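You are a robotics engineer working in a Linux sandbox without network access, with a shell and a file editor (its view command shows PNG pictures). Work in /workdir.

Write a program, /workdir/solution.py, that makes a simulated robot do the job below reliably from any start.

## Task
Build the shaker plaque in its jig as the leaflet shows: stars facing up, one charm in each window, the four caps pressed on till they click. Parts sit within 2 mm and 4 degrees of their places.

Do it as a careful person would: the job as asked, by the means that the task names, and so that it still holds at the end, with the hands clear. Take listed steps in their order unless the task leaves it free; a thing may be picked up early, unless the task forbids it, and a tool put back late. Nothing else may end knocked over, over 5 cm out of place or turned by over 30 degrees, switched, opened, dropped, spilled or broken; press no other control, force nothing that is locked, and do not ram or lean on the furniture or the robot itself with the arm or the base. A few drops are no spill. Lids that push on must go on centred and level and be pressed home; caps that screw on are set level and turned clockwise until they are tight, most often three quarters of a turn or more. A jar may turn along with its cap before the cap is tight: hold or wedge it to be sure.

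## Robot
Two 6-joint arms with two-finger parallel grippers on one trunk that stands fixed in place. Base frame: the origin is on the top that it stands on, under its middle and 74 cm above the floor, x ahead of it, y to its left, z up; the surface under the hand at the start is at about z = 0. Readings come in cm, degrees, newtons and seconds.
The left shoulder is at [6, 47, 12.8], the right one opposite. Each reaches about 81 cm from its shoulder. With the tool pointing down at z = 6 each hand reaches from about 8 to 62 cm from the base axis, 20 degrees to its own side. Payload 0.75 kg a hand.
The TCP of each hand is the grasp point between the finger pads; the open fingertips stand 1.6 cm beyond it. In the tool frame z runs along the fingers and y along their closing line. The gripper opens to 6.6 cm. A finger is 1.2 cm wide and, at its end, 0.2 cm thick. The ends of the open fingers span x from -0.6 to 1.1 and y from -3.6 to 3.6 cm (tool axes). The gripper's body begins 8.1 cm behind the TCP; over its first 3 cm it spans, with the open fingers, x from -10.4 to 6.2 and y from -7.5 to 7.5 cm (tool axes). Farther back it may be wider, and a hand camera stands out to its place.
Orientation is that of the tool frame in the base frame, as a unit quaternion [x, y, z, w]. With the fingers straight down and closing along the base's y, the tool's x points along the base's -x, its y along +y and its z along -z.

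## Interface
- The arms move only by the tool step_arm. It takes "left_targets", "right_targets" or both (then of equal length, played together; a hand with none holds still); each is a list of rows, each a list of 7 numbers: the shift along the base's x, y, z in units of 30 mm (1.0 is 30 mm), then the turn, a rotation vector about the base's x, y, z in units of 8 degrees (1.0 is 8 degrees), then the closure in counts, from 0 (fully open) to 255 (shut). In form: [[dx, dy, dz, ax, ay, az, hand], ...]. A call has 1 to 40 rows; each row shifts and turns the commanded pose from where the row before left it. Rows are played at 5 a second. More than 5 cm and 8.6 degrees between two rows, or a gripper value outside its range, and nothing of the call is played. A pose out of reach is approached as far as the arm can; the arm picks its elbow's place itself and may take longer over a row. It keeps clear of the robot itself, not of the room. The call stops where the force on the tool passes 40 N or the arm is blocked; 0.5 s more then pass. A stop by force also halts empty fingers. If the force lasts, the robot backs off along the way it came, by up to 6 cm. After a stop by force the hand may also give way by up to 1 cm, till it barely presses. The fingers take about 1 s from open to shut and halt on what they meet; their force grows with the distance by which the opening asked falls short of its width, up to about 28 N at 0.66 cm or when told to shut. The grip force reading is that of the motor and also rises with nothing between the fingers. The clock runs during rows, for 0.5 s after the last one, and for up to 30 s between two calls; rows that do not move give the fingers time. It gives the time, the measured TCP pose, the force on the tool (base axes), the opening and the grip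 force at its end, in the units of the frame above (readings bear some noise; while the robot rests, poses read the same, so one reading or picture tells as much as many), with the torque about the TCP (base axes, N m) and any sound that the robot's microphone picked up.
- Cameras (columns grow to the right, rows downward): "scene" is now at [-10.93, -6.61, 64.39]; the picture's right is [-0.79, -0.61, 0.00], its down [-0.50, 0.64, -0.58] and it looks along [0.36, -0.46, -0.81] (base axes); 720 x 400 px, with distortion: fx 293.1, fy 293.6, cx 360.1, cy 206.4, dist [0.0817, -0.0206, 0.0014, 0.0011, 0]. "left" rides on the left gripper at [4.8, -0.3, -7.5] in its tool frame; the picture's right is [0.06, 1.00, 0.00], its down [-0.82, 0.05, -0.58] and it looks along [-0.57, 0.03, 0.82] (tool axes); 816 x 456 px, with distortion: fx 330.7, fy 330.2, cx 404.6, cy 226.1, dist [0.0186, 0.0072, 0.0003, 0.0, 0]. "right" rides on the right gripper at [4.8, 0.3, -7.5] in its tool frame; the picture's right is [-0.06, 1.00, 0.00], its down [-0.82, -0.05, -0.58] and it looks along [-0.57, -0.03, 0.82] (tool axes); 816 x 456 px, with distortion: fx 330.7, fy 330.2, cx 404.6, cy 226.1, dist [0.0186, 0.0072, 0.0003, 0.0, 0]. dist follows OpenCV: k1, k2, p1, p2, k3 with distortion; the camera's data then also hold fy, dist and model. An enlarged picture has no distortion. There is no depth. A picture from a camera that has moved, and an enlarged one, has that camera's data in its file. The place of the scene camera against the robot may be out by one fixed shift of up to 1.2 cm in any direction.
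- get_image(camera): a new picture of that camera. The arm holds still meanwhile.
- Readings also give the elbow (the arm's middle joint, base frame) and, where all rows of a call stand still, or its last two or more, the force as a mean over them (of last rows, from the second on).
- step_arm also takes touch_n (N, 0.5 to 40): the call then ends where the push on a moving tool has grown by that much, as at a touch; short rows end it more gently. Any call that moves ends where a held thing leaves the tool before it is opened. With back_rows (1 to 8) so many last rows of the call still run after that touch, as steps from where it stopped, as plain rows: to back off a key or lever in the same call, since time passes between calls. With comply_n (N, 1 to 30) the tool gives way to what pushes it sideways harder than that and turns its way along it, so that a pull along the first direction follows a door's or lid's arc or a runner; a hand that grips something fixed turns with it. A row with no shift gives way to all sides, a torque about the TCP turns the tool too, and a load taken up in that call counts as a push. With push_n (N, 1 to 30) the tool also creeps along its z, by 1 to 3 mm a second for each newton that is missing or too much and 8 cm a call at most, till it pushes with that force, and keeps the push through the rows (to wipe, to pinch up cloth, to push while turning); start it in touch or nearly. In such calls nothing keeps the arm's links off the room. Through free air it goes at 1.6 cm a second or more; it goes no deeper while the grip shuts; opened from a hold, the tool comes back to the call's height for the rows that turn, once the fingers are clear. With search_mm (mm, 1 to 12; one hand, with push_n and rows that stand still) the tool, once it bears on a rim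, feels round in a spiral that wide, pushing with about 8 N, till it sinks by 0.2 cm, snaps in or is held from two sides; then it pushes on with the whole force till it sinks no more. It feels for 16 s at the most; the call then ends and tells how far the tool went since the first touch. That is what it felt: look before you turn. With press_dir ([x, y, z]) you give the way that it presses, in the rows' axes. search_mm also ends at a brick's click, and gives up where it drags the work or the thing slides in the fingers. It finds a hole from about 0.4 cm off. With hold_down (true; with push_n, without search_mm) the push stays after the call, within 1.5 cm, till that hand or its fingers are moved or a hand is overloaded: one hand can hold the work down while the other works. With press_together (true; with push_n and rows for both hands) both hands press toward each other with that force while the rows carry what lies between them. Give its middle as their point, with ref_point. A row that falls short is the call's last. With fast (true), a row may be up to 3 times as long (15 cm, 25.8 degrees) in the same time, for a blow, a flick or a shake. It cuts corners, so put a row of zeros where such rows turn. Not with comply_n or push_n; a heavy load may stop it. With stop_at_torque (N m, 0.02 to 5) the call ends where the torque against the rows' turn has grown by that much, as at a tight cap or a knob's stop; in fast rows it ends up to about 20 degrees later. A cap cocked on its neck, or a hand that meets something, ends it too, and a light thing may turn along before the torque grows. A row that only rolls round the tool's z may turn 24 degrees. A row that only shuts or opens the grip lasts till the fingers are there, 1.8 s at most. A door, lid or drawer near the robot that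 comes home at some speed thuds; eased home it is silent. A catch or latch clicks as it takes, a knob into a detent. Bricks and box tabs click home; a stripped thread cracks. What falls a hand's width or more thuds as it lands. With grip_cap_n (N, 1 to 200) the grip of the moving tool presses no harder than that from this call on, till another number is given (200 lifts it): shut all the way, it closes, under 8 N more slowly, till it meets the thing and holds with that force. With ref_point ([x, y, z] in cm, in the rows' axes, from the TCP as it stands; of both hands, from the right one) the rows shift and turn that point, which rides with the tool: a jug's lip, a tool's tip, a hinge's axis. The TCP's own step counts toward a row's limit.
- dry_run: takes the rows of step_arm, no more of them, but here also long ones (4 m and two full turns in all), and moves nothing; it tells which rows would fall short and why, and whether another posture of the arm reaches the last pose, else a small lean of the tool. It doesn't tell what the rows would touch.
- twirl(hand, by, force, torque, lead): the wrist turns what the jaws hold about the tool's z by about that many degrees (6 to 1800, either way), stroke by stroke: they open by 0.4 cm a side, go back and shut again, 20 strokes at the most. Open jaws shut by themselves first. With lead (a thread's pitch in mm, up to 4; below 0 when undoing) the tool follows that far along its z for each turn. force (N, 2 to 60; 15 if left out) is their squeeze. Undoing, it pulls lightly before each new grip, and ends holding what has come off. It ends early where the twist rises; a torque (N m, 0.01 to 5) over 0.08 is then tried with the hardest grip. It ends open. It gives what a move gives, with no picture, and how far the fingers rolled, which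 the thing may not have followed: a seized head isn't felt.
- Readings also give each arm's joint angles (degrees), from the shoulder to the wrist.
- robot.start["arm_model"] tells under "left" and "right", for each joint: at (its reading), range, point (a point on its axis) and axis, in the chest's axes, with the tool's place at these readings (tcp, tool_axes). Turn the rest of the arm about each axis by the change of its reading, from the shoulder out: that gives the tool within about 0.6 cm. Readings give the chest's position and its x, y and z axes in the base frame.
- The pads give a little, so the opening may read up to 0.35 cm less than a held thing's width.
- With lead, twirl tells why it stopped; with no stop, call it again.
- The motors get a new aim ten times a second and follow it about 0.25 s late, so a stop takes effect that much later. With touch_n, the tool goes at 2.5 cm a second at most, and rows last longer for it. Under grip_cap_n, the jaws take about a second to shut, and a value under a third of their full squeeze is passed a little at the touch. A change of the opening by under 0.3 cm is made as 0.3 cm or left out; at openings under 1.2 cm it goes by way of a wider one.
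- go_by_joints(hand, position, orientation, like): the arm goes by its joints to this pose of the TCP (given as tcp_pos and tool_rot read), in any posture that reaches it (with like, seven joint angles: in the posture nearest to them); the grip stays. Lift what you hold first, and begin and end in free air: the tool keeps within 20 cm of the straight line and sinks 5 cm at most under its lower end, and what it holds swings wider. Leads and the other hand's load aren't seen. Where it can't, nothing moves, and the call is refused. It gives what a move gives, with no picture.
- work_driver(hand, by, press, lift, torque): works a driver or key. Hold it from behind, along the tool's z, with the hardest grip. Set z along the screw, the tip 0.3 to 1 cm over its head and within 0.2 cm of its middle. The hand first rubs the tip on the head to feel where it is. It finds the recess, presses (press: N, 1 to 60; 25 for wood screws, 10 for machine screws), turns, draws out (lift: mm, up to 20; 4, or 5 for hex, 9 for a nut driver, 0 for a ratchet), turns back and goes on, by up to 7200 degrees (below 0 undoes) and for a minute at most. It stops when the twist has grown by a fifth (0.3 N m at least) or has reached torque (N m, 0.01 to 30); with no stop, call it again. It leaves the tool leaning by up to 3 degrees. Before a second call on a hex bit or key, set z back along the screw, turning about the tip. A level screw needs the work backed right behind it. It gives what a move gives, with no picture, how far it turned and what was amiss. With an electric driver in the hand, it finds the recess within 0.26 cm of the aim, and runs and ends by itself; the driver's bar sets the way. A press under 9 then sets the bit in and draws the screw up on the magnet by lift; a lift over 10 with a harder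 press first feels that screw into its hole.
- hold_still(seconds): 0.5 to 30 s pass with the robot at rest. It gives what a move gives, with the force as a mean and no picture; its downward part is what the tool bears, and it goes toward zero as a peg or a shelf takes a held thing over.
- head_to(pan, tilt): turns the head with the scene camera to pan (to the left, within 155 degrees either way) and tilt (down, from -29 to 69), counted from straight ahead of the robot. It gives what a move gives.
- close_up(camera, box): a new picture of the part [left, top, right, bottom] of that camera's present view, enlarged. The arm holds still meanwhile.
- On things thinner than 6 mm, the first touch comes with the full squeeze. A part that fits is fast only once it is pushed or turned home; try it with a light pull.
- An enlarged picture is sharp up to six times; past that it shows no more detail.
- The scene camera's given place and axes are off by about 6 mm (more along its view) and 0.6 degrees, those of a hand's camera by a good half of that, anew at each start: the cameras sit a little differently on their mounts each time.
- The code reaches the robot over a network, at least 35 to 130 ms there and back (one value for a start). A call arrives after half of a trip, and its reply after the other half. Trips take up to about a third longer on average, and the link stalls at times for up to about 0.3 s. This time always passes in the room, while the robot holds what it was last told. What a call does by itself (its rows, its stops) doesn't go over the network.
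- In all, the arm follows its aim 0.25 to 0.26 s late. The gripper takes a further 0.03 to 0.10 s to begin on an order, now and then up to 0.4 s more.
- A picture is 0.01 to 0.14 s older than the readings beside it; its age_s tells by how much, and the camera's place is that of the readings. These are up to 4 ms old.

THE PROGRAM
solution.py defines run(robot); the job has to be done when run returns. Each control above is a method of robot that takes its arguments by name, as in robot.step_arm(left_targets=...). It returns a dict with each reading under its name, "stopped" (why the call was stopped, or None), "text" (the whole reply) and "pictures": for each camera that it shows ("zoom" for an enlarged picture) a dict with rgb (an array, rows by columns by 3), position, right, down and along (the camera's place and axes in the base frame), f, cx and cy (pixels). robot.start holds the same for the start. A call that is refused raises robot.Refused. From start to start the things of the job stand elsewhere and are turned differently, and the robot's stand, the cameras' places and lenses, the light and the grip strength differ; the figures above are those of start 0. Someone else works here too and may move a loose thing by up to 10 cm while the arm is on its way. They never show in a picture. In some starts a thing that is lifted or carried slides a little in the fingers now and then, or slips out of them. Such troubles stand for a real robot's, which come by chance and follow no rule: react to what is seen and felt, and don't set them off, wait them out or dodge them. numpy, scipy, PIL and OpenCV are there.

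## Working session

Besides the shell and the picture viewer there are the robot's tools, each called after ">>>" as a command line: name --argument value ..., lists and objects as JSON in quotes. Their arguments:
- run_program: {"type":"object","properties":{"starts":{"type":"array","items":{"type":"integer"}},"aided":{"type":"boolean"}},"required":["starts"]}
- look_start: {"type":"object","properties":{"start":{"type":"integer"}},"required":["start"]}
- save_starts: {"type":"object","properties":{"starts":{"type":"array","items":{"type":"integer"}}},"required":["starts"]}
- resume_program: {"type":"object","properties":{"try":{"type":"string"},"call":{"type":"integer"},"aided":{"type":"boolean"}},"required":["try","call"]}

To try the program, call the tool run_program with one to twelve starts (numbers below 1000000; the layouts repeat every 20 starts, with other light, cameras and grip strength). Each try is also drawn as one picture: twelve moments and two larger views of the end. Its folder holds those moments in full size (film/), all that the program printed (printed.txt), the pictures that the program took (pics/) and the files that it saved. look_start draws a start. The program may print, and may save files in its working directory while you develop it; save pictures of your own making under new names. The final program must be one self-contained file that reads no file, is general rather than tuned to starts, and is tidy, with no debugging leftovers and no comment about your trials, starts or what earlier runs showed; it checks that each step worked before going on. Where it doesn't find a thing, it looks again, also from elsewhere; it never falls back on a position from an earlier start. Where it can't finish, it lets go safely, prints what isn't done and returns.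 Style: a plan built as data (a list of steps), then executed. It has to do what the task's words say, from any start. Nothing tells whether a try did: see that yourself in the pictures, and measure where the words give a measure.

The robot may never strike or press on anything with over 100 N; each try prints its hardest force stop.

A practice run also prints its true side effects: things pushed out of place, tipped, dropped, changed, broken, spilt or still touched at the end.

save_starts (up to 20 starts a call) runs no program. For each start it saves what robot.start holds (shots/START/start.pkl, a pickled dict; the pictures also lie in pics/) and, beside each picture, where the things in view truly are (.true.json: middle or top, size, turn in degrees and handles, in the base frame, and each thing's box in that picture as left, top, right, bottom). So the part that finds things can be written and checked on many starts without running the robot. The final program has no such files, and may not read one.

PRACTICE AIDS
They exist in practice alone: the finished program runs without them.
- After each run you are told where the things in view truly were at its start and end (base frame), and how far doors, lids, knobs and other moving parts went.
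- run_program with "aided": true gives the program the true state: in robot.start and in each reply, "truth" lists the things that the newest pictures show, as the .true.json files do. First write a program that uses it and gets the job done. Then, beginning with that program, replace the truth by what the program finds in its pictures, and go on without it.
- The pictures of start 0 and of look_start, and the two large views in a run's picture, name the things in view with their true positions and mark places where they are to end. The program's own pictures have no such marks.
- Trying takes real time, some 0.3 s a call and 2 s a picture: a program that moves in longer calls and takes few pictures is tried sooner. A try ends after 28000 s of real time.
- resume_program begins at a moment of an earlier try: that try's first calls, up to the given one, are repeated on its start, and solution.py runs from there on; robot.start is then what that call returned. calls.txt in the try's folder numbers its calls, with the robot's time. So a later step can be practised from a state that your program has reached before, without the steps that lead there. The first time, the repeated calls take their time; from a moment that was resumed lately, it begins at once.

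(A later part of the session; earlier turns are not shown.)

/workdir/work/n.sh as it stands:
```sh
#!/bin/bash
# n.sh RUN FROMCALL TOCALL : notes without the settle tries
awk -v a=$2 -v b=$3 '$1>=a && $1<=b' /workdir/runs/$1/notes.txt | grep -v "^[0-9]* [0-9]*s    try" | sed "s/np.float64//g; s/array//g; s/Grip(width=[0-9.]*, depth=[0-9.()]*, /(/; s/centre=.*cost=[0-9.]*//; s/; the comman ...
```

```bash
cd /workdir && cat work/q19.py | head -40; ls runs/038_start216/pics | grep png | tail -100 | tr '\n' ' '; awk '$3!="step_arm" && $3!="dry_run" && $1>330' runs/038_start216/calls.txt | tr '\n' ';'
```

```text
import pickle,sys,cv2,numpy as np
def load(run):
    L=[]
    with open(f'/workdir/runs/{run}/log.pkl','rb') as f:
        while True:
            try: L.append(pickle.load(f))
            except Exception: break
    return L
if __name__=='__main__':
    L=load(sys.argv[1])
    ims=[]
    for c in map(int,sys.argv[3:]):
        n,k,r=L[c]
        tr=r.get('truth') or []
        tr=tr['things'] if isinstance(tr,dict) else tr
        print(c,n,[(t['name'][:14],t['centre'],t.get('tilt')) for t in tr if any(w in t['name'] for w in sys.argv[2].split(','))])
        for nm,p in (r.get('pictures') or {}).items():
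            im=cv2.imdecode(p['rgb'],1)[:,:,::-1]
            ims.append(cv2.resize(im,(816,456)))
    if ims:
        while len(ims)%2: ims.append(ims[0]*0)
        cv2.imwrite('/workdir/work/v.png',np.vstack([np.hstack(ims[i:i+2]) for i in range(0,len(ims),2)]))
293_right.png 296_right.png 313_right.png 314_zoom.png 322_right.png 323_zoom.png 326_right.png 327_zoom.png 332_right.png 334_right.png 335_zoom.png 336_zoom.png 339_right.png 352_right.png 353_zoom.png 357_right.png 358_zoom.png 363_right.png 364_zoom.png 369_right.png 372_right.png 373_zoom.png 376_right.png 377_zoom.png 388_right.png 389_zoom.png 390_right.png 391_zoom.png 396_right.png 397_zoom.png 400_right.png 401_zoom.png 406_right.png 407_zoom.png 421_right.png 422_zoom.png 425_right.png 426_zoom.png 438_right.png 439_zoom.png 440_right.png 441_zoom.png 447_right.png 448_zoom.png 450_right.png 451_zoom.png 458_right.png 459_zoom.png 476_right.png 477_zoom.png 480_right.png 481_zoom.png 487_right.png 488_zoom.png 491_right.png 492_zoom.png 498_right.png 499_zoom.png 502_right.png 503_zoom.png 515_right.png 516_zoom.png 519_right.png 520_zoom.png 531_right.png 532_zoom.png 535_right.png 536_zoom.png 545_right.png 546_zoom.png 549_right.png 550_zoom.png 562_right.png 563_zoom.png 566_right.png 567_zoom.png 576_right.png 577_zoom.png 578_right.png 579_zoom.png 590_right.png 591_zoom.png 593_right.png 594_zoom.png 598_right.png 599_zoom.png 618_right.png 619_zoom.png 622_right.png 623_zoom.png 632_right.png 633_zoom.png 634_right.png 635_zoom.png 645_right.png 646_zoom.png 649_right.png 650_zoom.png 655_right.png 656_zoom.png 331 564.3 s dry_run;332 566.1 s step_arm;333 566.2 s get_image;334 566.2 s close_up;335 568.3 s step_arm;336 571.6 s step_arm;337 575.0 s step_arm;338 577.6 s step_arm;339 578.7 s step_arm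;340 580.9 s step_arm;341 583.5 s step_arm;342 583.5 s dry_run;343 585.7 s step_arm;344 585.8 s get_image;345 585.9 s close_up;346 585.9 s get_image;347 586.0 s close_up;348 589.5 s step_arm;349 592.9 s step_arm;350 596.3 s step_arm;351 599.6 s step_arm;352 599.7 s get_image;353 599.8 s close_up;354 602.6 s step_arm;355 603.7 s step_arm;356 603.8 s get_image;357 603.9 s close_up;358 605.1 s step_arm;359 606.8 s step_arm;360 609.0 s step_arm;361 611.0 s step_arm;362 611.0 s get_image;363 611.1 s close_up;364 612.5 s step_arm;365 615.8 s step_arm;366 619.1 s step_arm;367 622.5 s step_arm;368 624.3 s step_arm;369 625.4 s step_arm;370 626.6 s step_arm;371 628.0 s step_arm;372 629.7 s step_arm;373 632.3 s step_arm;374 632.4 s dry_run;375 635.2 s step_arm;376 635.2 s get_image;377 635.3 s close_up;378 635.5 s dry_run;379 637.2 s step_arm;380 637.3 s get_image;381 637.4 s close_up;382 639.0 s step_arm;383 642.4 s step_arm;384 645.7 s step_arm;385 649.1 s step_arm;386 651.7 s step_arm;387 652.8 s step_arm;388 654.8 s step_arm;389 657.4 s step_arm;390 657.5 s dry_run;391 659.4 s step_arm;392 659.5 s get_image;393 659.5 s close_up;394 659.6 s get_image;395 659.7 s close_up;396 663.2 s step_arm;397 666.6 s step_arm;398 670.0 s step_arm;399 673.3 s step_arm;400 676.7 s step_arm;401 676.8 s get_image;402 676.8 s close_up;403 679.4 s step_arm;404 679.5 s get_image;405 679.6 s close_up;406 680.8 s step_arm;407 682.0 s step_arm;408 683.7 s step_arm;409 685.9 s step_arm;410 687.8 s step_arm;411 687.9 s get_image;412 688.0 s close_up;413 689.4 s step_arm;414 691.6 s step_arm;415 695.0 s step_arm;416 698.3 s step_arm;417 701.7 s step_arm;418 703.5 s step_arm;419 704.6 s step_arm;420 705.8 s step_arm;421 707.0 s step_arm;422 708.1 s step_arm;423 709.5 s step_arm;424 711.2 s step_arm;425 713.8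 s step_arm;426 713.9 s dry_run;427 717.3 s step_arm;428 717.4 s get_image;429 717.4 s close_up;430 717.6 s dry_run;431 720.8 s step_arm;432 720.8 s get_image;433 720.9 s close_up;434 725.8 s step_arm;435 728.0 s step_arm;436 729.4 s step_arm;437 729.5 s dry_run;438 732.2 s step_arm;439 732.3 s get_image;440 732.4 s close_up;441 735.0 s dry_run;442 739.8 s step_arm;443 739.9 s get_image;444 740.0 s close_up;445 741.2 s step_arm;446 743.4 s step_arm;447 744.7 s step_arm;448 744.8 s dry_run;449 749.0 s step_arm;450 749.1 s get_image;451 749.1 s close_up;452 749.3 s dry_run;453 751.3 s step_arm;454 751.3 s get_image;455 751.4 s close_up;456 753.4 s step_arm;457 756.8 s step_arm;458 760.2 s step_arm;459 763.5 s step_arm;460 765.9 s step_arm;461 767.1 s step_arm;462 769.4 s step_arm;463 771.0 s step_arm;464 771.1 s dry_run;465 775.1 s step_arm;466 775.1 s get_image;467 775.2 s close_up;468 775.4 s dry_run;469 783.0 s step_arm;470 783.1 s get_image;471 783.1 s close_up;472 785.2 s step_arm;473 788.5 s step_arm;474 791.9 s step_arm;475 794.2 s step_arm;476 795.4 s step_arm;477 797.8 s step_arm;478 799.7 s step_arm;479 799.9 s dry_run;480 807.0 s step_arm;481 807.1 s get_image;482 807.2 s close_up;483 807.4 s dry_run;484 809.3 s step_arm;485 809.4 s get_image;486 809.5 s close_up;487 811.4 s step_arm;488 814.8 s step_arm;489 818.2 s step_arm;490 819.3 s step_arm;491 821.7 s step_arm;492 823.7 s step_arm;493 823.8 s dry_run;494 827.8 s step_arm;495 827.8 s get_image;496 827.9 s close_up;497 828.1 s dry_run;498 830.1 s step_arm;499 830.1 s get_image;500 830.2 s close_up;501 831.8 s step_arm;502 835.2 s step_arm;503 838.5 s step_arm;504 841.9 s step_arm;505 844.3 s step_arm;506 845.4 s step_arm;507 847.8 s step_arm;508 849.8 s step_arm;509 849.9 s dry_run;510 853.9 s step_arm;511 853.9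 s get_image;512 854.0 s close_up;513 854.2 s dry_run;514 859.8 s step_arm;515 859.8 s get_image;516 859.9 s close_up;517 862.0 s step_arm;518 865.4 s step_arm;519 868.7 s step_arm;520 871.3 s step_arm;521 873.4 s step_arm;522 876.0 s step_arm;523 876.1 s dry_run;524 878.0 s step_arm;525 878.1 s get_image;526 878.2 s close_up;527 878.3 s get_image;528 878.4 s close_up;529 881.8 s step_arm;530 885.2 s step_arm;531 888.6 s step_arm;532 891.9 s step_arm;533 895.3 s step_arm;534 898.7 s step_arm;535 902.0 s step_arm;536 905.4 s step_arm;537 908.8 s step_arm;538 908.8 s get_image;539 908.9 s close_up;540 911.5 s step_arm;541 911.6 s get_image;542 911.6 s close_up;543 913.4 s step_arm;544 915.4 s step_arm;545 917.4 s step_arm;546 917.4 s get_image;547 917.5 s close_up;548 919.4 s step_arm;549 922.5 s step_arm;550 925.9 s step_arm;551 929.2 s step_arm;552 932.6 s step_arm;553 936.0 s step_arm;554 937.8 s step_arm;555 938.9 s step_arm;556 940.1 s step_arm;557 941.2 s step_arm;558 942.4 s step_arm;559 943.5 s step_arm;560 944.9 s step_arm;561 946.7 s step_arm;562 948.9 s step_arm;563 949.0 s dry_run;564 954.0 s step_arm;565 954.0 s get_image;566 954.1 s close_up;567 954.3 s dry_run;568 956.0 s step_arm;569 956.1 s get_image;570 956.2 s close_up;571 957.8 s step_arm;572 961.2 s step_arm;573 964.5 s step_arm;574 966.5 s step_arm;575 968.7 s step_arm;576 971.2 s step_arm;577 971.3 s dry_run;578 975.7 s step_arm;579 975.7 s get_image;580 975.8 s close_up;581 975.9 s get_image;582 976.0 s close_up;583 979.5 s step_arm;584 982.9 s step_arm;585 986.2 s step_arm;586 989.6 s step_arm;587 993.0 s step_arm;588 996.3 s step_arm;589 999.7 s step_arm;590 1003.1 s step_arm;591 1003.1 s get_image;592 1003.2 s close_up;593 1006.2 s step_arm;594 1007.4 s step_arm;595 1007.4 s get_image;596 1007.5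 s close_up;597 1008.7 s step_arm;598 1010.5 s step_arm;599 1012.6 s step_arm;600 1014.6 s step_arm;601 1014.6 s get_image;602 1014.7 s close_up;603 1016.2 s step_arm;604 1019.3 s step_arm;605 1022.7 s step_arm;606 1026.1 s step_arm;607 1027.8 s step_arm;608 1029.0 s step_arm;609 1030.2 s step_arm;610 1031.3 s step_arm;611 1032.7 s step_arm;612 1034.4 s step_arm;613 1036.6 s step_arm;614 1042.2 s step_arm;
```

```bash
cd /workdir && cat > work/m1.py <<'E'
import sys,cv2,numpy as np,glob
run=sys.argv[1]; ims=[]
for n in sys.argv[2:]:
    f=glob.glob(f'/workdir/runs/{run}/pics/{int(n):03d}_*.png')[0]
    im=cv2.resize(cv2.imread(f),(500,280)); cv2.putText(im,n,(5,22),0,0.7,(0,255,255),2); ims.append(im)
while len(ims)%4: ims.append(ims[0]*0)
cv2.imwrite('/workdir/work/v.png',np.vstack([np.hstack(ims[i:i+4]) for i in range(0,len(ims),4)]))
E
python work/m1.py 038_start216 476 477 480 481 487 488 491 492 498 499 502 503 515 516 519 520 531 532 535 536 545 546 549 550 562 563 566 567
```

```text
(no output)
```

View /workdir/work/v.png

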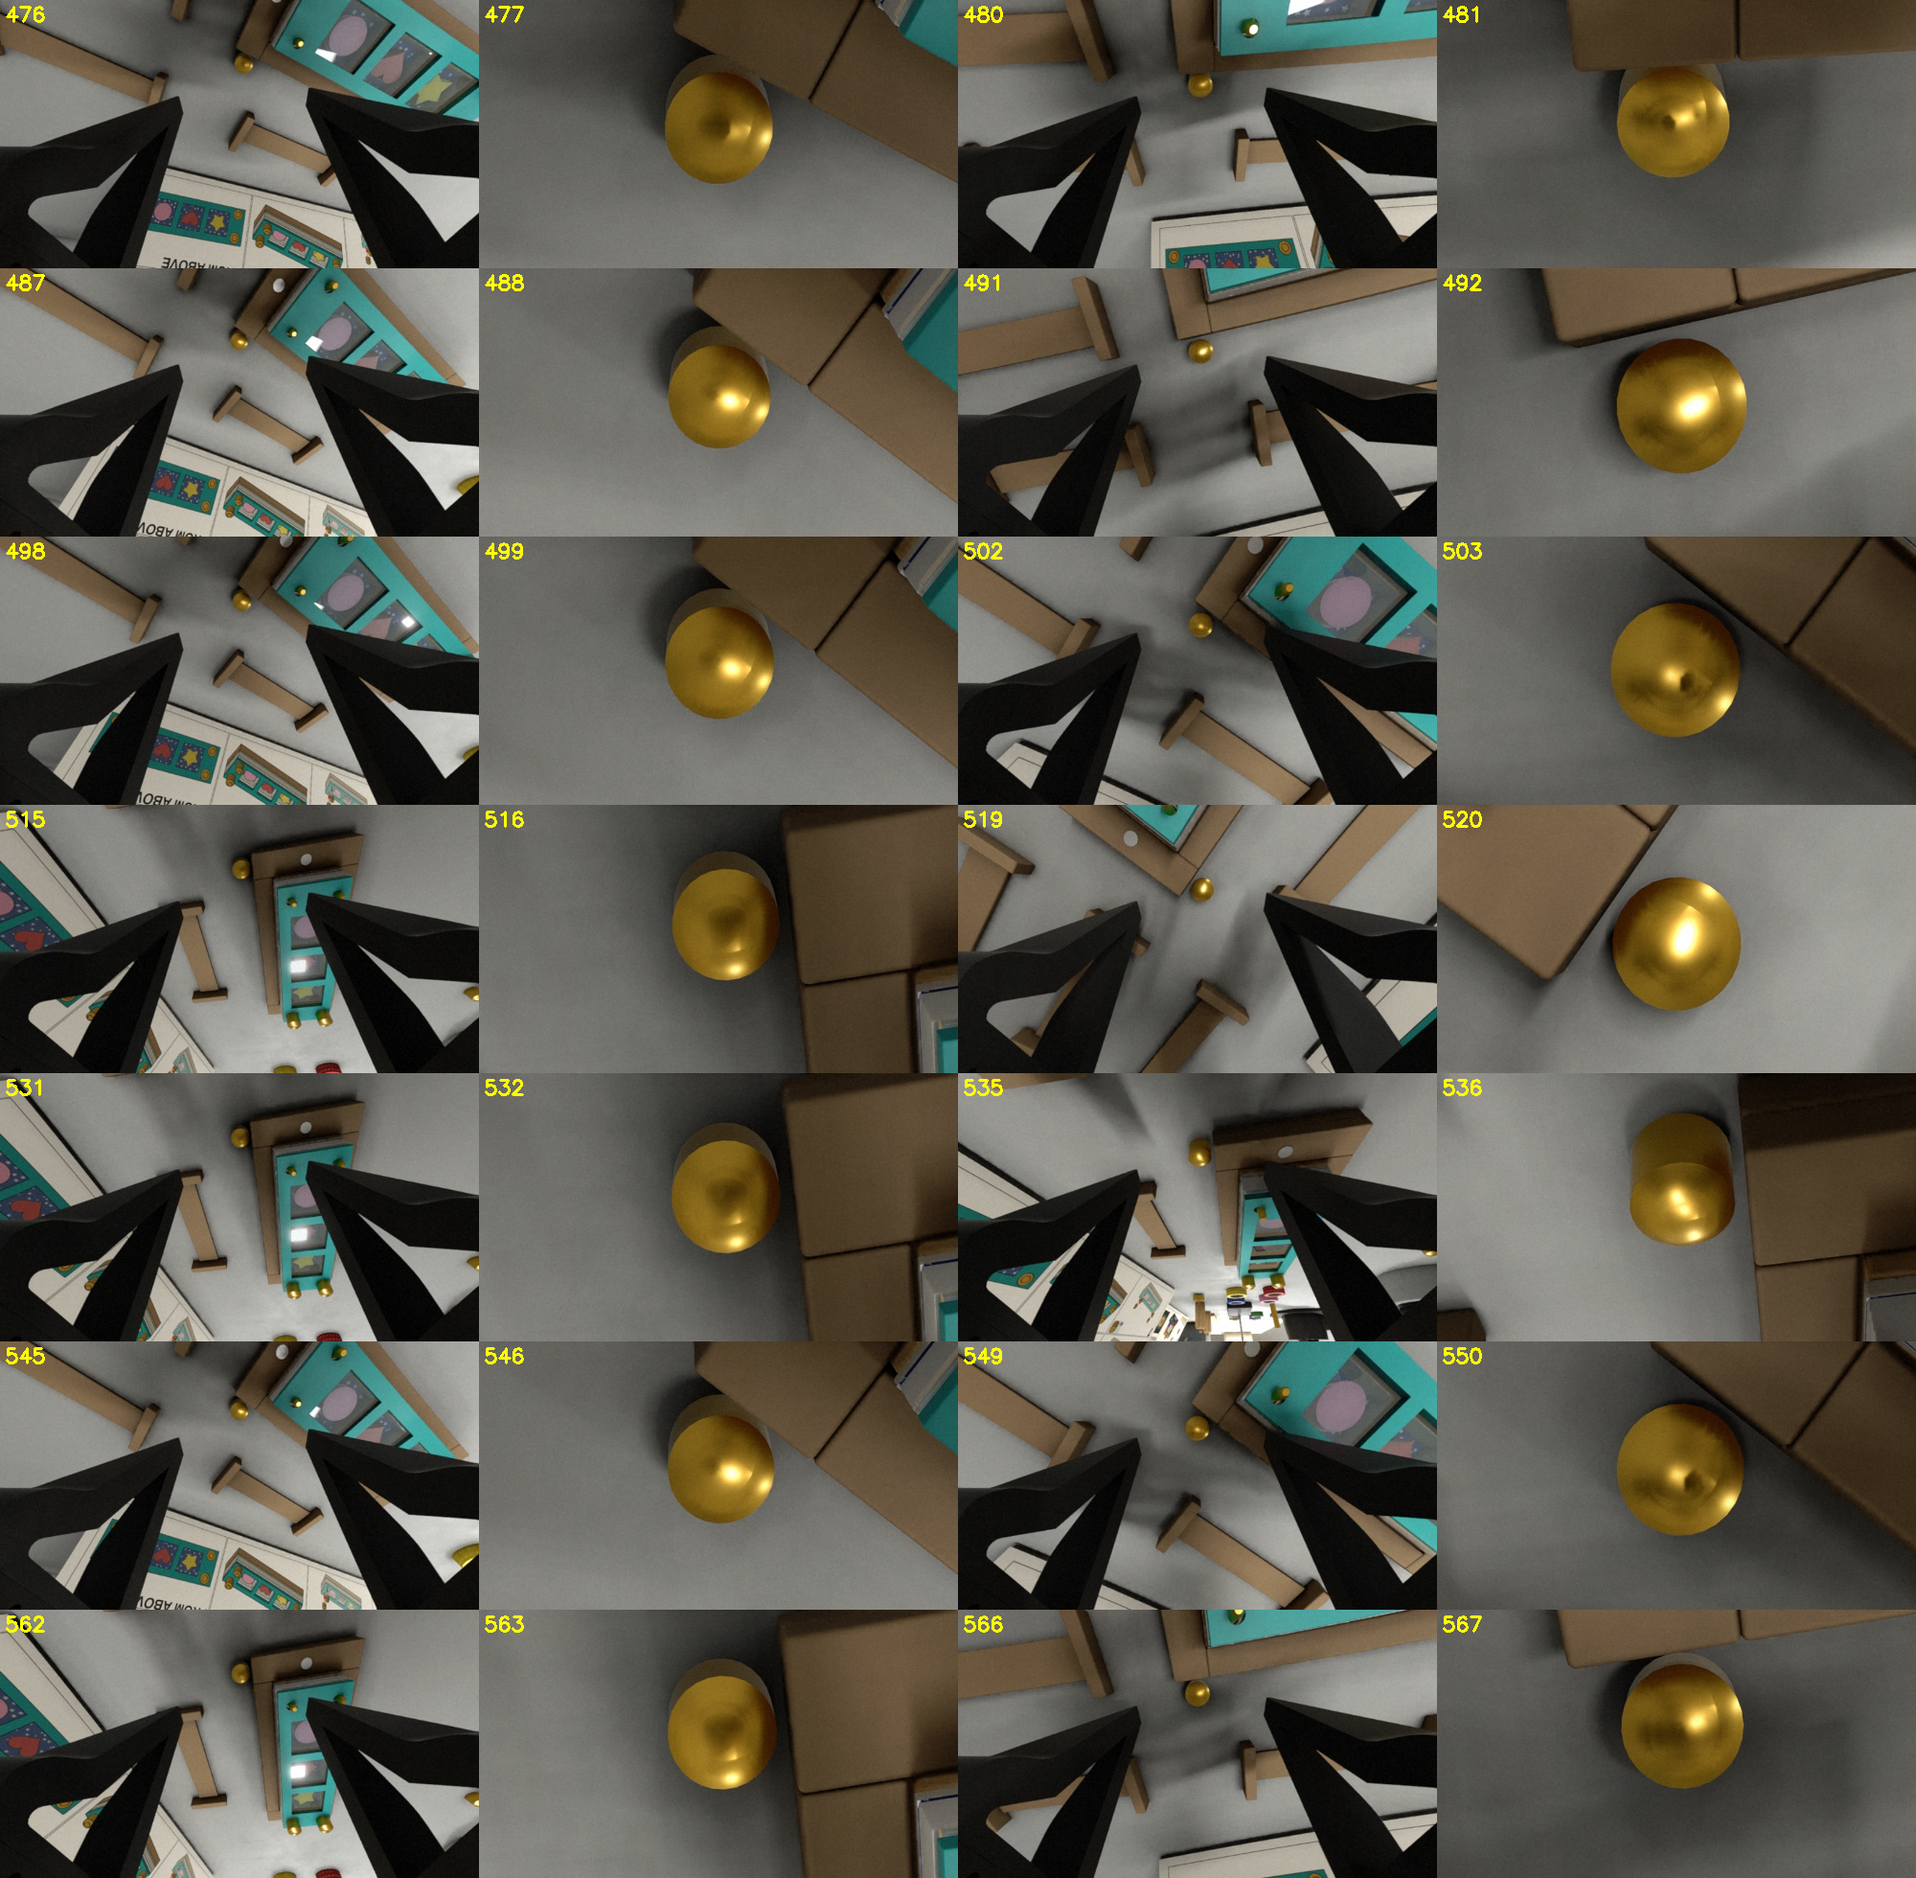

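```bash
cd /workdir && cat build.sh && grep -n "note(" src/4_job.py | cut -c1-220 && cat work/q21.py && ./build.sh dev
```

```text
#!/bin/bash
# usage: build.sh [trailers...]
cd /workdir
python - "$@" <<'PY'
import sys,glob
s='\n\n'.join(open(f).read().rstrip('\n')+'\n' for f in sorted(glob.glob('src/[0-9]_*.py')))
for t in sys.argv[1:]: s+=open('work/'+t+'.py').read()
open('solution.py','w').write(s); compile(s,'s','exec'); print(len(s.splitlines()),'lines')
PY
78:        note("seated", fit.agreement, fit.values)
87:        note("post", fit.agreement, fit.values)
315:            note("calib", fit.agreement, gap(fit.poses[0], jig), fit.values[6:], arm.finger_match)
318:        note("errors", arm.errors)
338:        note("spot", part.name, [(round(s, 2), T[:2, 3].round(1).tolist(), round(yaw_of(T))) for s, T in found])
382:        if fit: note("measure", part.name, score, fit.agreement, len(fits), fit.poses[0][:3, 3], yaw_of(fit.poses[0]), tilt_of(fit.poses[0]))
449:        note("posts", fit.agreement, fit.values)
489:        note("in hand", part.name, fit.agreement, gap(settled(fit), guess), arm.opening)
520:        if grip: note("grip", arm.yaw_at(place @ grip.hand), tilt_of(place @ grip.hand @ FLIP), grip.width, "cost", cost(grip), "clash", self.plaque.clash(apply(place @ grip.hand, swept[grip.width])))
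547:        note("at grip", gap(arm.hand, hand), arm.force)
549:        note("shut", arm.opening, arm.reply["right_grasp_force"], gap(arm.hand, hand))
616:        note("set down", hand[:3, 3], arm.yaw_at(hand), tilt_of(hand @ FLIP), tilt_of(hand @ load.held))
684:        note("laid", gap(aligned(layer, place, plaque.seat(layer)), plaque.seat(layer)))
695:        note("entered", short, gap(arm.hand @ load.held, entry), arm.force)
703:        note("down", miss, arm.force)
720:            note("placed", miss, truth_near(place, "charm"))
753:            note("at window", gap(arm.hand @ load.held, place), arm.force)
769:            note("hook", yaw, point - place[:3, 3], way, apply(hand, [(0.5, 0, 0), (-0.5, 0, 0)]).ravel())
806:            note("entered", short, gap(arm.hand @ self.load.held, entry), arm.force, truth_near(entry))
821:        note("cap", arm.clicks - self.clicks_before, truth_near(place))
838:                note("SETBACK", trouble)
from r7 import *
import time,sys,lib
lib.VERBOSE[0]=False
# re-measure the layers near the plaque
for run in sys.argv[1:]:
    L=read_log(run); N=open(f'/workdir/runs/{run}/notes.txt').read().splitlines(); n={}
    for l in N:
        w=l.split()
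        if '=====' in l: st=f'{w[3]}_{w[0]}'; first=True
        m=re.match(r'(\d+) \d+s measure (clear pane|starry board|spacer frame|teal front frame) ([\d.-]+) \[([\d. ]+)\] \d+ \[(.*?)\] (\S+) (\S+)',l)
        if not m: continue
        p=np.array(m[5].split(),float); part={p.name:p for p in GRIPS}[m[2]]; was,first=first,False
        n[part]=n.get(part,0)+1
        if n[part]>6 or part is not PANE: continue
        job=getjob(run,st); arm=job.arm; arm.slips=0; plaque=job.plaque; i=int(m[1]); wide=view_at(L,arm,i); arm.look=lambda: wide
        guess=job.leads[part][0] if was and job.leads[part] and job.leads[part][0][1,3]>-32 else aligned(part,plaque.seat(part),flat(0,0,0,float(m[6]))) if not was else flat(*p,float(m[6]))
        tr=L[i][2].get('truth'); tr=tr['things'] if isinstance(tr,dict) else tr
        c=[x for x in tr if {'clear pane':'pane','starry board':'starry','spacer frame':'spacer','teal front frame':'teal fr'}[m[2]] in x['name']]; c=c[0] if c else None
        t=time.time(); s=job.measure(part,guess); t=time.time()-t
        seat=plaque.seat(part)
        true_seated=c and c.get('tilt',0)<1 and abs(c['centre'][2]-seat_height(part)-part.height/2)<0.12 and abs(c['centre'][1]+23.25)<0.3
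        ok=s is not None and plaque.is_seated(part,s.place)
        if (true_seated and ok) or (s and p[1]<-30 and np.abs(s.place[:3,3]-p).max()<0.15): print('.',end='',flush=True); continue
        print('\n',run[:3],run[9:],i,part.name[:5],'old',(p-seat[:3,3]).round(1),round(float(m[7])),'new',s and (gap(aligned(part,s.place,seat),seat).round(1),plaque.is_on_posts(part,s.place),ok),'T',c and (c['centre'],c.get('tilt')),end='',flush=True)
1946 lines
```

>>> run_program --starts '[216,215]' --aided true

```text
start 216: the program ran to its end; ended at 1326 s after 765 calls; force stops 0; side effects: none; picture: runs/039_start216/film.png
truly, at the start (base frame, cm): starry backing board middle [38.9, -23.2, 1.6], turned -90.0 degrees; thick spacer frame middle [20.9, -43.7, 1.9], turned -90.0 degrees; clear pane middle [29.6, -44.1, 1.6], turned -93.0 degrees; teal front frame middle [38.9, -43.7, 1.6], turned -90.0 degrees; yellow star charm middle [6.6, -17.7, 0.5], turned 141.0 degrees; red heart charm middle [20.5, -13.1, 0.5], turned -84.0 degrees; pink disc charm middle [34.8, -0.6, 0.5], turned -67.0 degrees; brass press cap middle [35.6, -12.0, 0.7], turned -136.0 degrees; brass press cap middle [32.8, -32.1, 0.7], turned 71.0 degrees; brass press cap middle [6.7, -12.6, 0.7], turned 145.0 degrees; brass press cap middle [17.4, -18.4, 0.7], turned 66.0 degrees; yellow dotty washi roll middle [29.9, 7.3, 0.8], turned 164.0 degrees; red dotty washi roll middle [21.9, 7.3, 0.8], turned 90.0 degrees; thumb nut middle [38.9, 10.8, 0.7], turned 90.0 degrees; blue dotty washi roll middle [29.9, 15.3, 0.8], turned -85.0 degrees; pink dotty washi roll middle [21.9, 15.3, 0.8], turned -11.0 degrees
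truly, at the end (base frame, cm): starry backing board middle [27.3, -23.3, 2.6], turned -90.0 degrees; thick spacer frame middle [27.5, -23.3, 3.2], turned -90.0 degrees; clear pane middle [27.6, -23.3, 3.9], turned -90.0 degrees; teal front frame middle [27.7, -23.3, 4.2], turned -90.0 degrees; yellow star charm middle [27.7, -19.7, 3.1], turned 127.0 degrees; red heart charm middle [28.0, -23.5, 3.1], turned -90.0 degrees; pink disc charm middle [27.9, -27.4, 3.1], turned -71.0 degrees; brass press cap middle [29.3, -16.3, 4.8], turned -139.0 degrees; brass press cap middle [16.2, -3.1, 0.7], turned 65.0 degrees; brass press cap middle [6.7, -12.6, 0.7], turned 145.0 degrees; brass press cap middle [26.2, -16.3, 5.4], turned 66.0 degrees; plaque back middle [27.4, -23.2, 3.2], turned -90.0 degrees; washi stand leaflet middle [58.3, 29.8, 13.3], turned -90.0 degrees
Setback: the cap is not where it should be
Setback: the cap has moved
Setback: the cap has moved
Setback: the fingers do not get down beside the cap
Setback: the fingers do not get down beside the cap
Setback: something is in the way of the hand
Setback: something is in the way of the hand
Setback: something is in the way of the hand
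Setback: something is in the way of the hand
Setback: something is in the way of the hand
Setback: something is in the way of the hand
Setback: something is in the way of the hand
Setback: something is in the way of the hand
Not done: press on cap 3; press on cap 4.

start 215: the program ran to its end; ended at 942 s after 565 calls; force stops 0; side effects: none; picture: runs/039_start215/film.png
truly, at the start (base frame, cm): starry backing board middle [38.9, -23.2, 1.6], turned -90.0 degrees; thick spacer frame middle [20.9, -43.7, 1.9], turned -90.0 degrees; clear pane middle [30.0, -43.1, 1.6], turned -83.0 degrees; teal front frame middle [38.5, -44.2, 1.6], turned -92.0 degrees; yellow star charm middle [36.4, -1.9, 0.5], turned -44.0 degrees; red heart charm middle [14.9, -14.0, 0.5], turned -111.0 degrees; pink disc charm middle [30.6, -8.8, 0.5], turned 6.0 degrees; brass press cap middle [39.9, -10.0, 0.7], turned 43.0 degrees; brass press cap middle [16.9, -18.7, 0.7], turned 5.0 degrees; brass press cap middle [26.9, -2.5, 0.7], turned -133.0 degrees; brass press cap middle [44.0, -28.2, 0.7], turned 37.0 degrees; keeper bar middle [38.9, 49.8, 0.5], turned -90.0 degrees; orange dotty washi roll middle [29.9, 44.3, 0.8], turned 127.0 degrees; teal dotty washi roll middle [29.9, 52.3, 0.8], turned -122.0 degrees; plaque back middle [27.9, -23.2, 2.8], turned -90.0 degrees; washi stand leaflet middle [58.3, 29.8, 13.3], turned -90.0 degrees
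truly, at the end (base frame, cm): starry backing board middle [27.9, -23.2, 2.2], turned -90.0 degrees; thick spacer frame middle [27.9, -23.2, 2.8], turned -90.0 degrees; clear pane middle [27.8, -23.2, 3.5], turned -90.0 degrees; teal front frame middle [27.8, -23.2, 3.8], turned -90.0 degrees; yellow star charm middle [27.9, -19.2, 2.8], turned -18.0 degrees; red heart charm middle [28.0, -23.1, 2.8], turned -90.0 degrees; pink disc charm middle [27.9, -27.2, 2.8], turned 9.0 degrees; brass press cap middle [29.4, -16.4, 4.7], turned 47.0 degrees; brass press cap middle [26.3, -30.2, 4.7], turned 7.0 degrees; brass press cap middle [29.5, -30.2, 4.7], turned -131.0 degrees; brass press cap middle [26.2, -16.4, 4.7], turned 41.0 degrees; keeper bar middle [38.9, 49.8, 0.5], turned -90.0 degrees; orange dotty washi roll middle [29.9, 44.3, 0.8], turned 127.0 degrees; teal dotty washi roll middle [29.9, 52.3, 0.8], turned -122.0 degrees; washi stand leaflet middle [58.3, 29.8, 13.3], turned -90.0 degrees; green dotty washi roll middle [21.9, 44.3, 0.8], turned -159.0 degrees
The plaque is built.
```

```bash
cd /workdir && grep -n "=====" runs/039_start216/notes.txt | cut -c1-100 | tail -20; work/n.sh 039_start216 405 640 190
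```

```text
82:129 216s ===== 6 put_in heart charm t 215.60
111:177 294s ===== 7 put_in disc charm t 294.40
131:211 347s ===== 8 check_charms t 346.90
135:220 353s ===== 9 lay clear pane t 353.30
159:261 419s ===== 10 lay teal front frame t 418.70
181:297 479s ===== 11 cap_post 0 t 479.10
214:350 574s ===== 12 cap_post 1 t 573.60
219:360 584s ===== 12 cap_post 1 t 583.50
271:440 731s ===== 13 cap_post 2 t 730.80
277:451 748s ===== 13 cap_post 2 t 747.50
283:462 761s ===== 13 cap_post 2 t 761.30
293:479 792s ===== 13 cap_post 2 t 791.60
301:494 820s ===== 13 cap_post 2 t 819.90
309:508 843s ===== 13 cap_post 2 t 843.10
327:543 904s ===== 13 cap_post 2 t 904.40
350:582 983s ===== 13 cap_post 2 t 983.20
369:616 1044s ===== 13 cap_post 2 t 1044.00
390:653 1112s ===== 13 cap_post 2 t 1112.30
412:691 1184s ===== 13 cap_post 2 t 1184.00
436:731 1262s ===== 13 cap_post 2 t 1262.30
408 672s in hand cap [0.99] [-0.01 -0.01 0.01 -0.97 0.9 -0.01] 1.34
410 672s seated [0.88] [-0.13 -0.1 -0.08 -0. -0.01 0.14]
410 672s post [0.94] [ 0.02 -0.05 -0. 0. 0. 0. ]
419 696s in hand cap [0.97] [-0. -0. 0. -0.1 0.16 0. ] 1.34
421 701s entered -0.11 [-0.15 -0.18 -0.47 -0.77 0.4 0.06] [-0.4 -1.3 2.4] (([ 29.4, -16.4, 4.8]), {'tilt': 1})
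423 701s in hand cap [0.97] [-0.01 -0.01 0.01 -0.06 0.01 0. ] 1.34
428 706s measure cap 0.55 [0.88] 3 [ 30.63 -16.1 4.21] 0.32 0.04
434 722s press 8 [ 30.53 -16.1 5.49] [ 0.2 -0.9 8.4] 1
435 723s press 14 [ 30.53 -16.09 5.46] [ 0.1 -0.2 16.5] 1
436 724s press 19 [ 30.46 -16.07 5.4 ] [ 2.8 2.6 17.7] 1
437 725s SOUND snap
437 725s press 23 [ 30.42 -16.07 5.35] [ 2.2 1.9 28.2] 2
440 731s cap 1 (([ 29.4, -16.4, 4.7]), {'tilt': 0})
440 731s ===== 13 cap_post 2 t 730.80
441 731s grip 30.00 0.00 1.44 cost 2.06 clash 1.45
444 734s measure cap 0.75 [0.92] 2 [ 34.15 -31.79 0.06] 0.49 0.12
445 734s grip 0.00 0.00 1.44 cost 28.36 clash 0
448 738s measure cap 0.81 [0.91] 3 [ 34.17 -31.71 1.11] 178.80 179.58
448 738s SETBACK the cap has moved
451 748s ===== 13 cap_post 2 t 747.50
452 748s grip 45.00 0.00 1.44 cost 16.54 clash 2.04
455 751s measure cap 0.87 [0.98] 2 [ 34.13 -31.79 1.09] -0.36 179.64
456 751s grip -5.28 30.00 1.70 cost 1783.73 clash 0
459 756s measure cap 0.86 [0.99] 2 [ 34.21 -31.74 0.07] -0.69 0.15
459 756s SETBACK the cap has moved
462 761s ===== 13 cap_post 2 t 761.30
463 761s grip 45.00 0.00 1.44 cost 16.61 clash 1.78
466 766s measure cap 0.86 [0.94] 2 [ 34.14 -31.77 0.07] 0.53 0.11
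467 766s grip 45.00 10.00 1.44 cost 1089.82 clash 0.98
470 768s measure cap 0.81 [1.] 2 [ 34.17 -31.78 0.08] 0.43 0.12
476 786s SETBACK the fingers do not get down beside the cap
479 792s ===== 13 cap_post 2 t 791.60
480 792s grip 90.00 0.00 1.44 cost 61.63 clash 2.47
483 795s measure cap 0.87 [1.] 2 [ 34.16 -31.86 0.11] 0.14 0.09
484 795s grip -45.00 10.00 1.44 cost 1016.65 clash 0.85
487 803s measure cap 0.84 [1.] 2 [ 34.23 -31.68 0.05] 1.33 0.13
491 814s SETBACK the fingers do not get down beside the cap
494 820s ===== 13 cap_post 2 t 819.90
495 820s grip 90.00 0.00 1.44 cost 61.55 clash 1.80
498 827s measure cap 0.84 [0.99] 2 [ 34.15 -31.84 0.09] 0.09 0.08
499 827s grip 90.00 20.00 1.44 cost 1156.14 clash 0.96
502 829s measure cap 0.80 [0.99] 2 [ 34.13 -31.84 0.02] 0.69 0.05
505 838s SETBACK something is in the way of the hand
508 843s ===== 13 cap_post 2 t 843.10
509 843s grip 45.00 0.00 1.44 cost 1016.70 clash 1.83
512 847s measure cap 0.86 [0.93] 2 [ 34.14 -31.81 0.08] 0.43 0.11
513 847s grip 0.00 10.00 1.44 cost 2068.34 clash 0
516 852s measure cap 0.89 [0.93] 2 [ 34.16 -31.73 0.07] 0.85 0.14
521 863s at grip [ 0.04 -0.06 -0.03 0.06 -0.22 -0.11] [ 0.3 -0.5 1. ]
522 866s shut 1.33 33.00 [-0.09 -0.07 -0.12 0.08 0.23 0.01]
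527 870s in hand cap [0.98] [ 0.04 -0. -0.02 -0.33 -1.09 0.01] 1.33
529 870s seated [0.37] [-0.03 0.13 0.03 0.01 -0. -0.03]
529 870s post [0.92] [ 0.04 -0.03 -0. 0. 0. 0. ]
531 878s SETBACK something is in the way of the hand
533 879s set down [17.25 -3. 0.25] 0.00 12.00 0.79
543 904s ===== 13 cap_post 2 t 904.40
544 904s grip 75.00 0.00 1.44 cost 0.64 clash 0
547 909s measure cap 0.90 [0.99] 2 [17.22 -3.17 0.11] 0.16 0.02
548 909s grip 75.00 0.00 1.44 cost 0.63 clash 0
551 911s measure cap 0.86 [0.98] 2 [17.17 -3.15 0.13] 0.03 0.04
555 923s at grip [ 0.02 0.06 0.01 0.11 -0.03 -0.45] [-0.7 -1.3 0.8]
556 925s shut 1.34 32.50 [ 0.04 0.05 0. 0.11 -0.03 -0.54]
561 932s in hand cap [1.] [-0.01 -0.01 -0.02 -0.01 0.16 -0. ] 1.34
563 932s seated [0.58] [ 0.07 0.08 0.04 -0.01 -0. -0.34]
563 932s post [1.] [-0.06 0.01 0. -0. -0. -0. ]
569 953s SETBACK something is in the way of the hand
571 954s set down [17.25 -3. 0.27] 75.00 0.00 0.22
582 983s ===== 13 cap_post 2 t 983.20
583 983s grip 75.00 0.00 1.44 cost 0.64 clash 0
586 985s measure cap 0.90 [0.98] 2 [17.31 -3.3 0.13] -0.07 0.02
587 985s grip 75.00 0.00 1.44 cost 0.47 clash 0
590 987s measure cap 0.86 [0.98] 2 [17.28 -3.28 0.13] 0.09 0.03
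594 998s at grip [ 0.01 -0.1 -0.06 -0.11 0.08 0.28] [-0.9 -1.8 0.5]
595 1000s shut 1.34 32.90 [ 0.18 -0.21 -0.24 -0.43 0.13 0.12]
600 1007s in hand cap [1.] [-0.01 0.02 -0.02 0.08 0.14 0. ] 1.34
602 1007s seated [0.57] [ 0.08 -0. 0.06 0. 0.01 -0.33]
602 1007s post [0.98] [-0.03 -0.01 0. 0. -0. -0. ]
605 1018s SETBACK something is in the way of the hand
607 1019s set down [17.25 -3. 0.1 ] 75.00 0.00 0.51
616 1044s ===== 13 cap_post 2 t 1044.00
617 1044s grip 75.00 0.00 1.44 cost 0.64 clash 0
620 1046s measure cap 0.91 [0.97] 2 [17.33 -2.91 0.1 ] 0.50 0.04
621 1046s grip 75.00 0.00 1.44 cost 0.57 clash 0
624 1048s measure cap 0.87 [0.98] 2 [17.31 -2.9 0.13] 0.23 0.02
630 1065s at grip [ 0.02 -0.05 0.01 0.02 -0.1 0.03] [ 0.2 -2.1 0.6]
631 1068s shut 1.34 32.70 [ 0.02 -0.14 -0.23 -0.34 0.2 0.03]
636 1075s in hand cap [1.] [-0. 0. -0.02 0.15 0.22 -0. ] 1.34
638 1075s seated [0.54] [ 0. 0.04 -0. 0. -0.01 0.05]
638 1075s post [0.98] [-0. -0.02 -0. 0. 0. -0. ]
```

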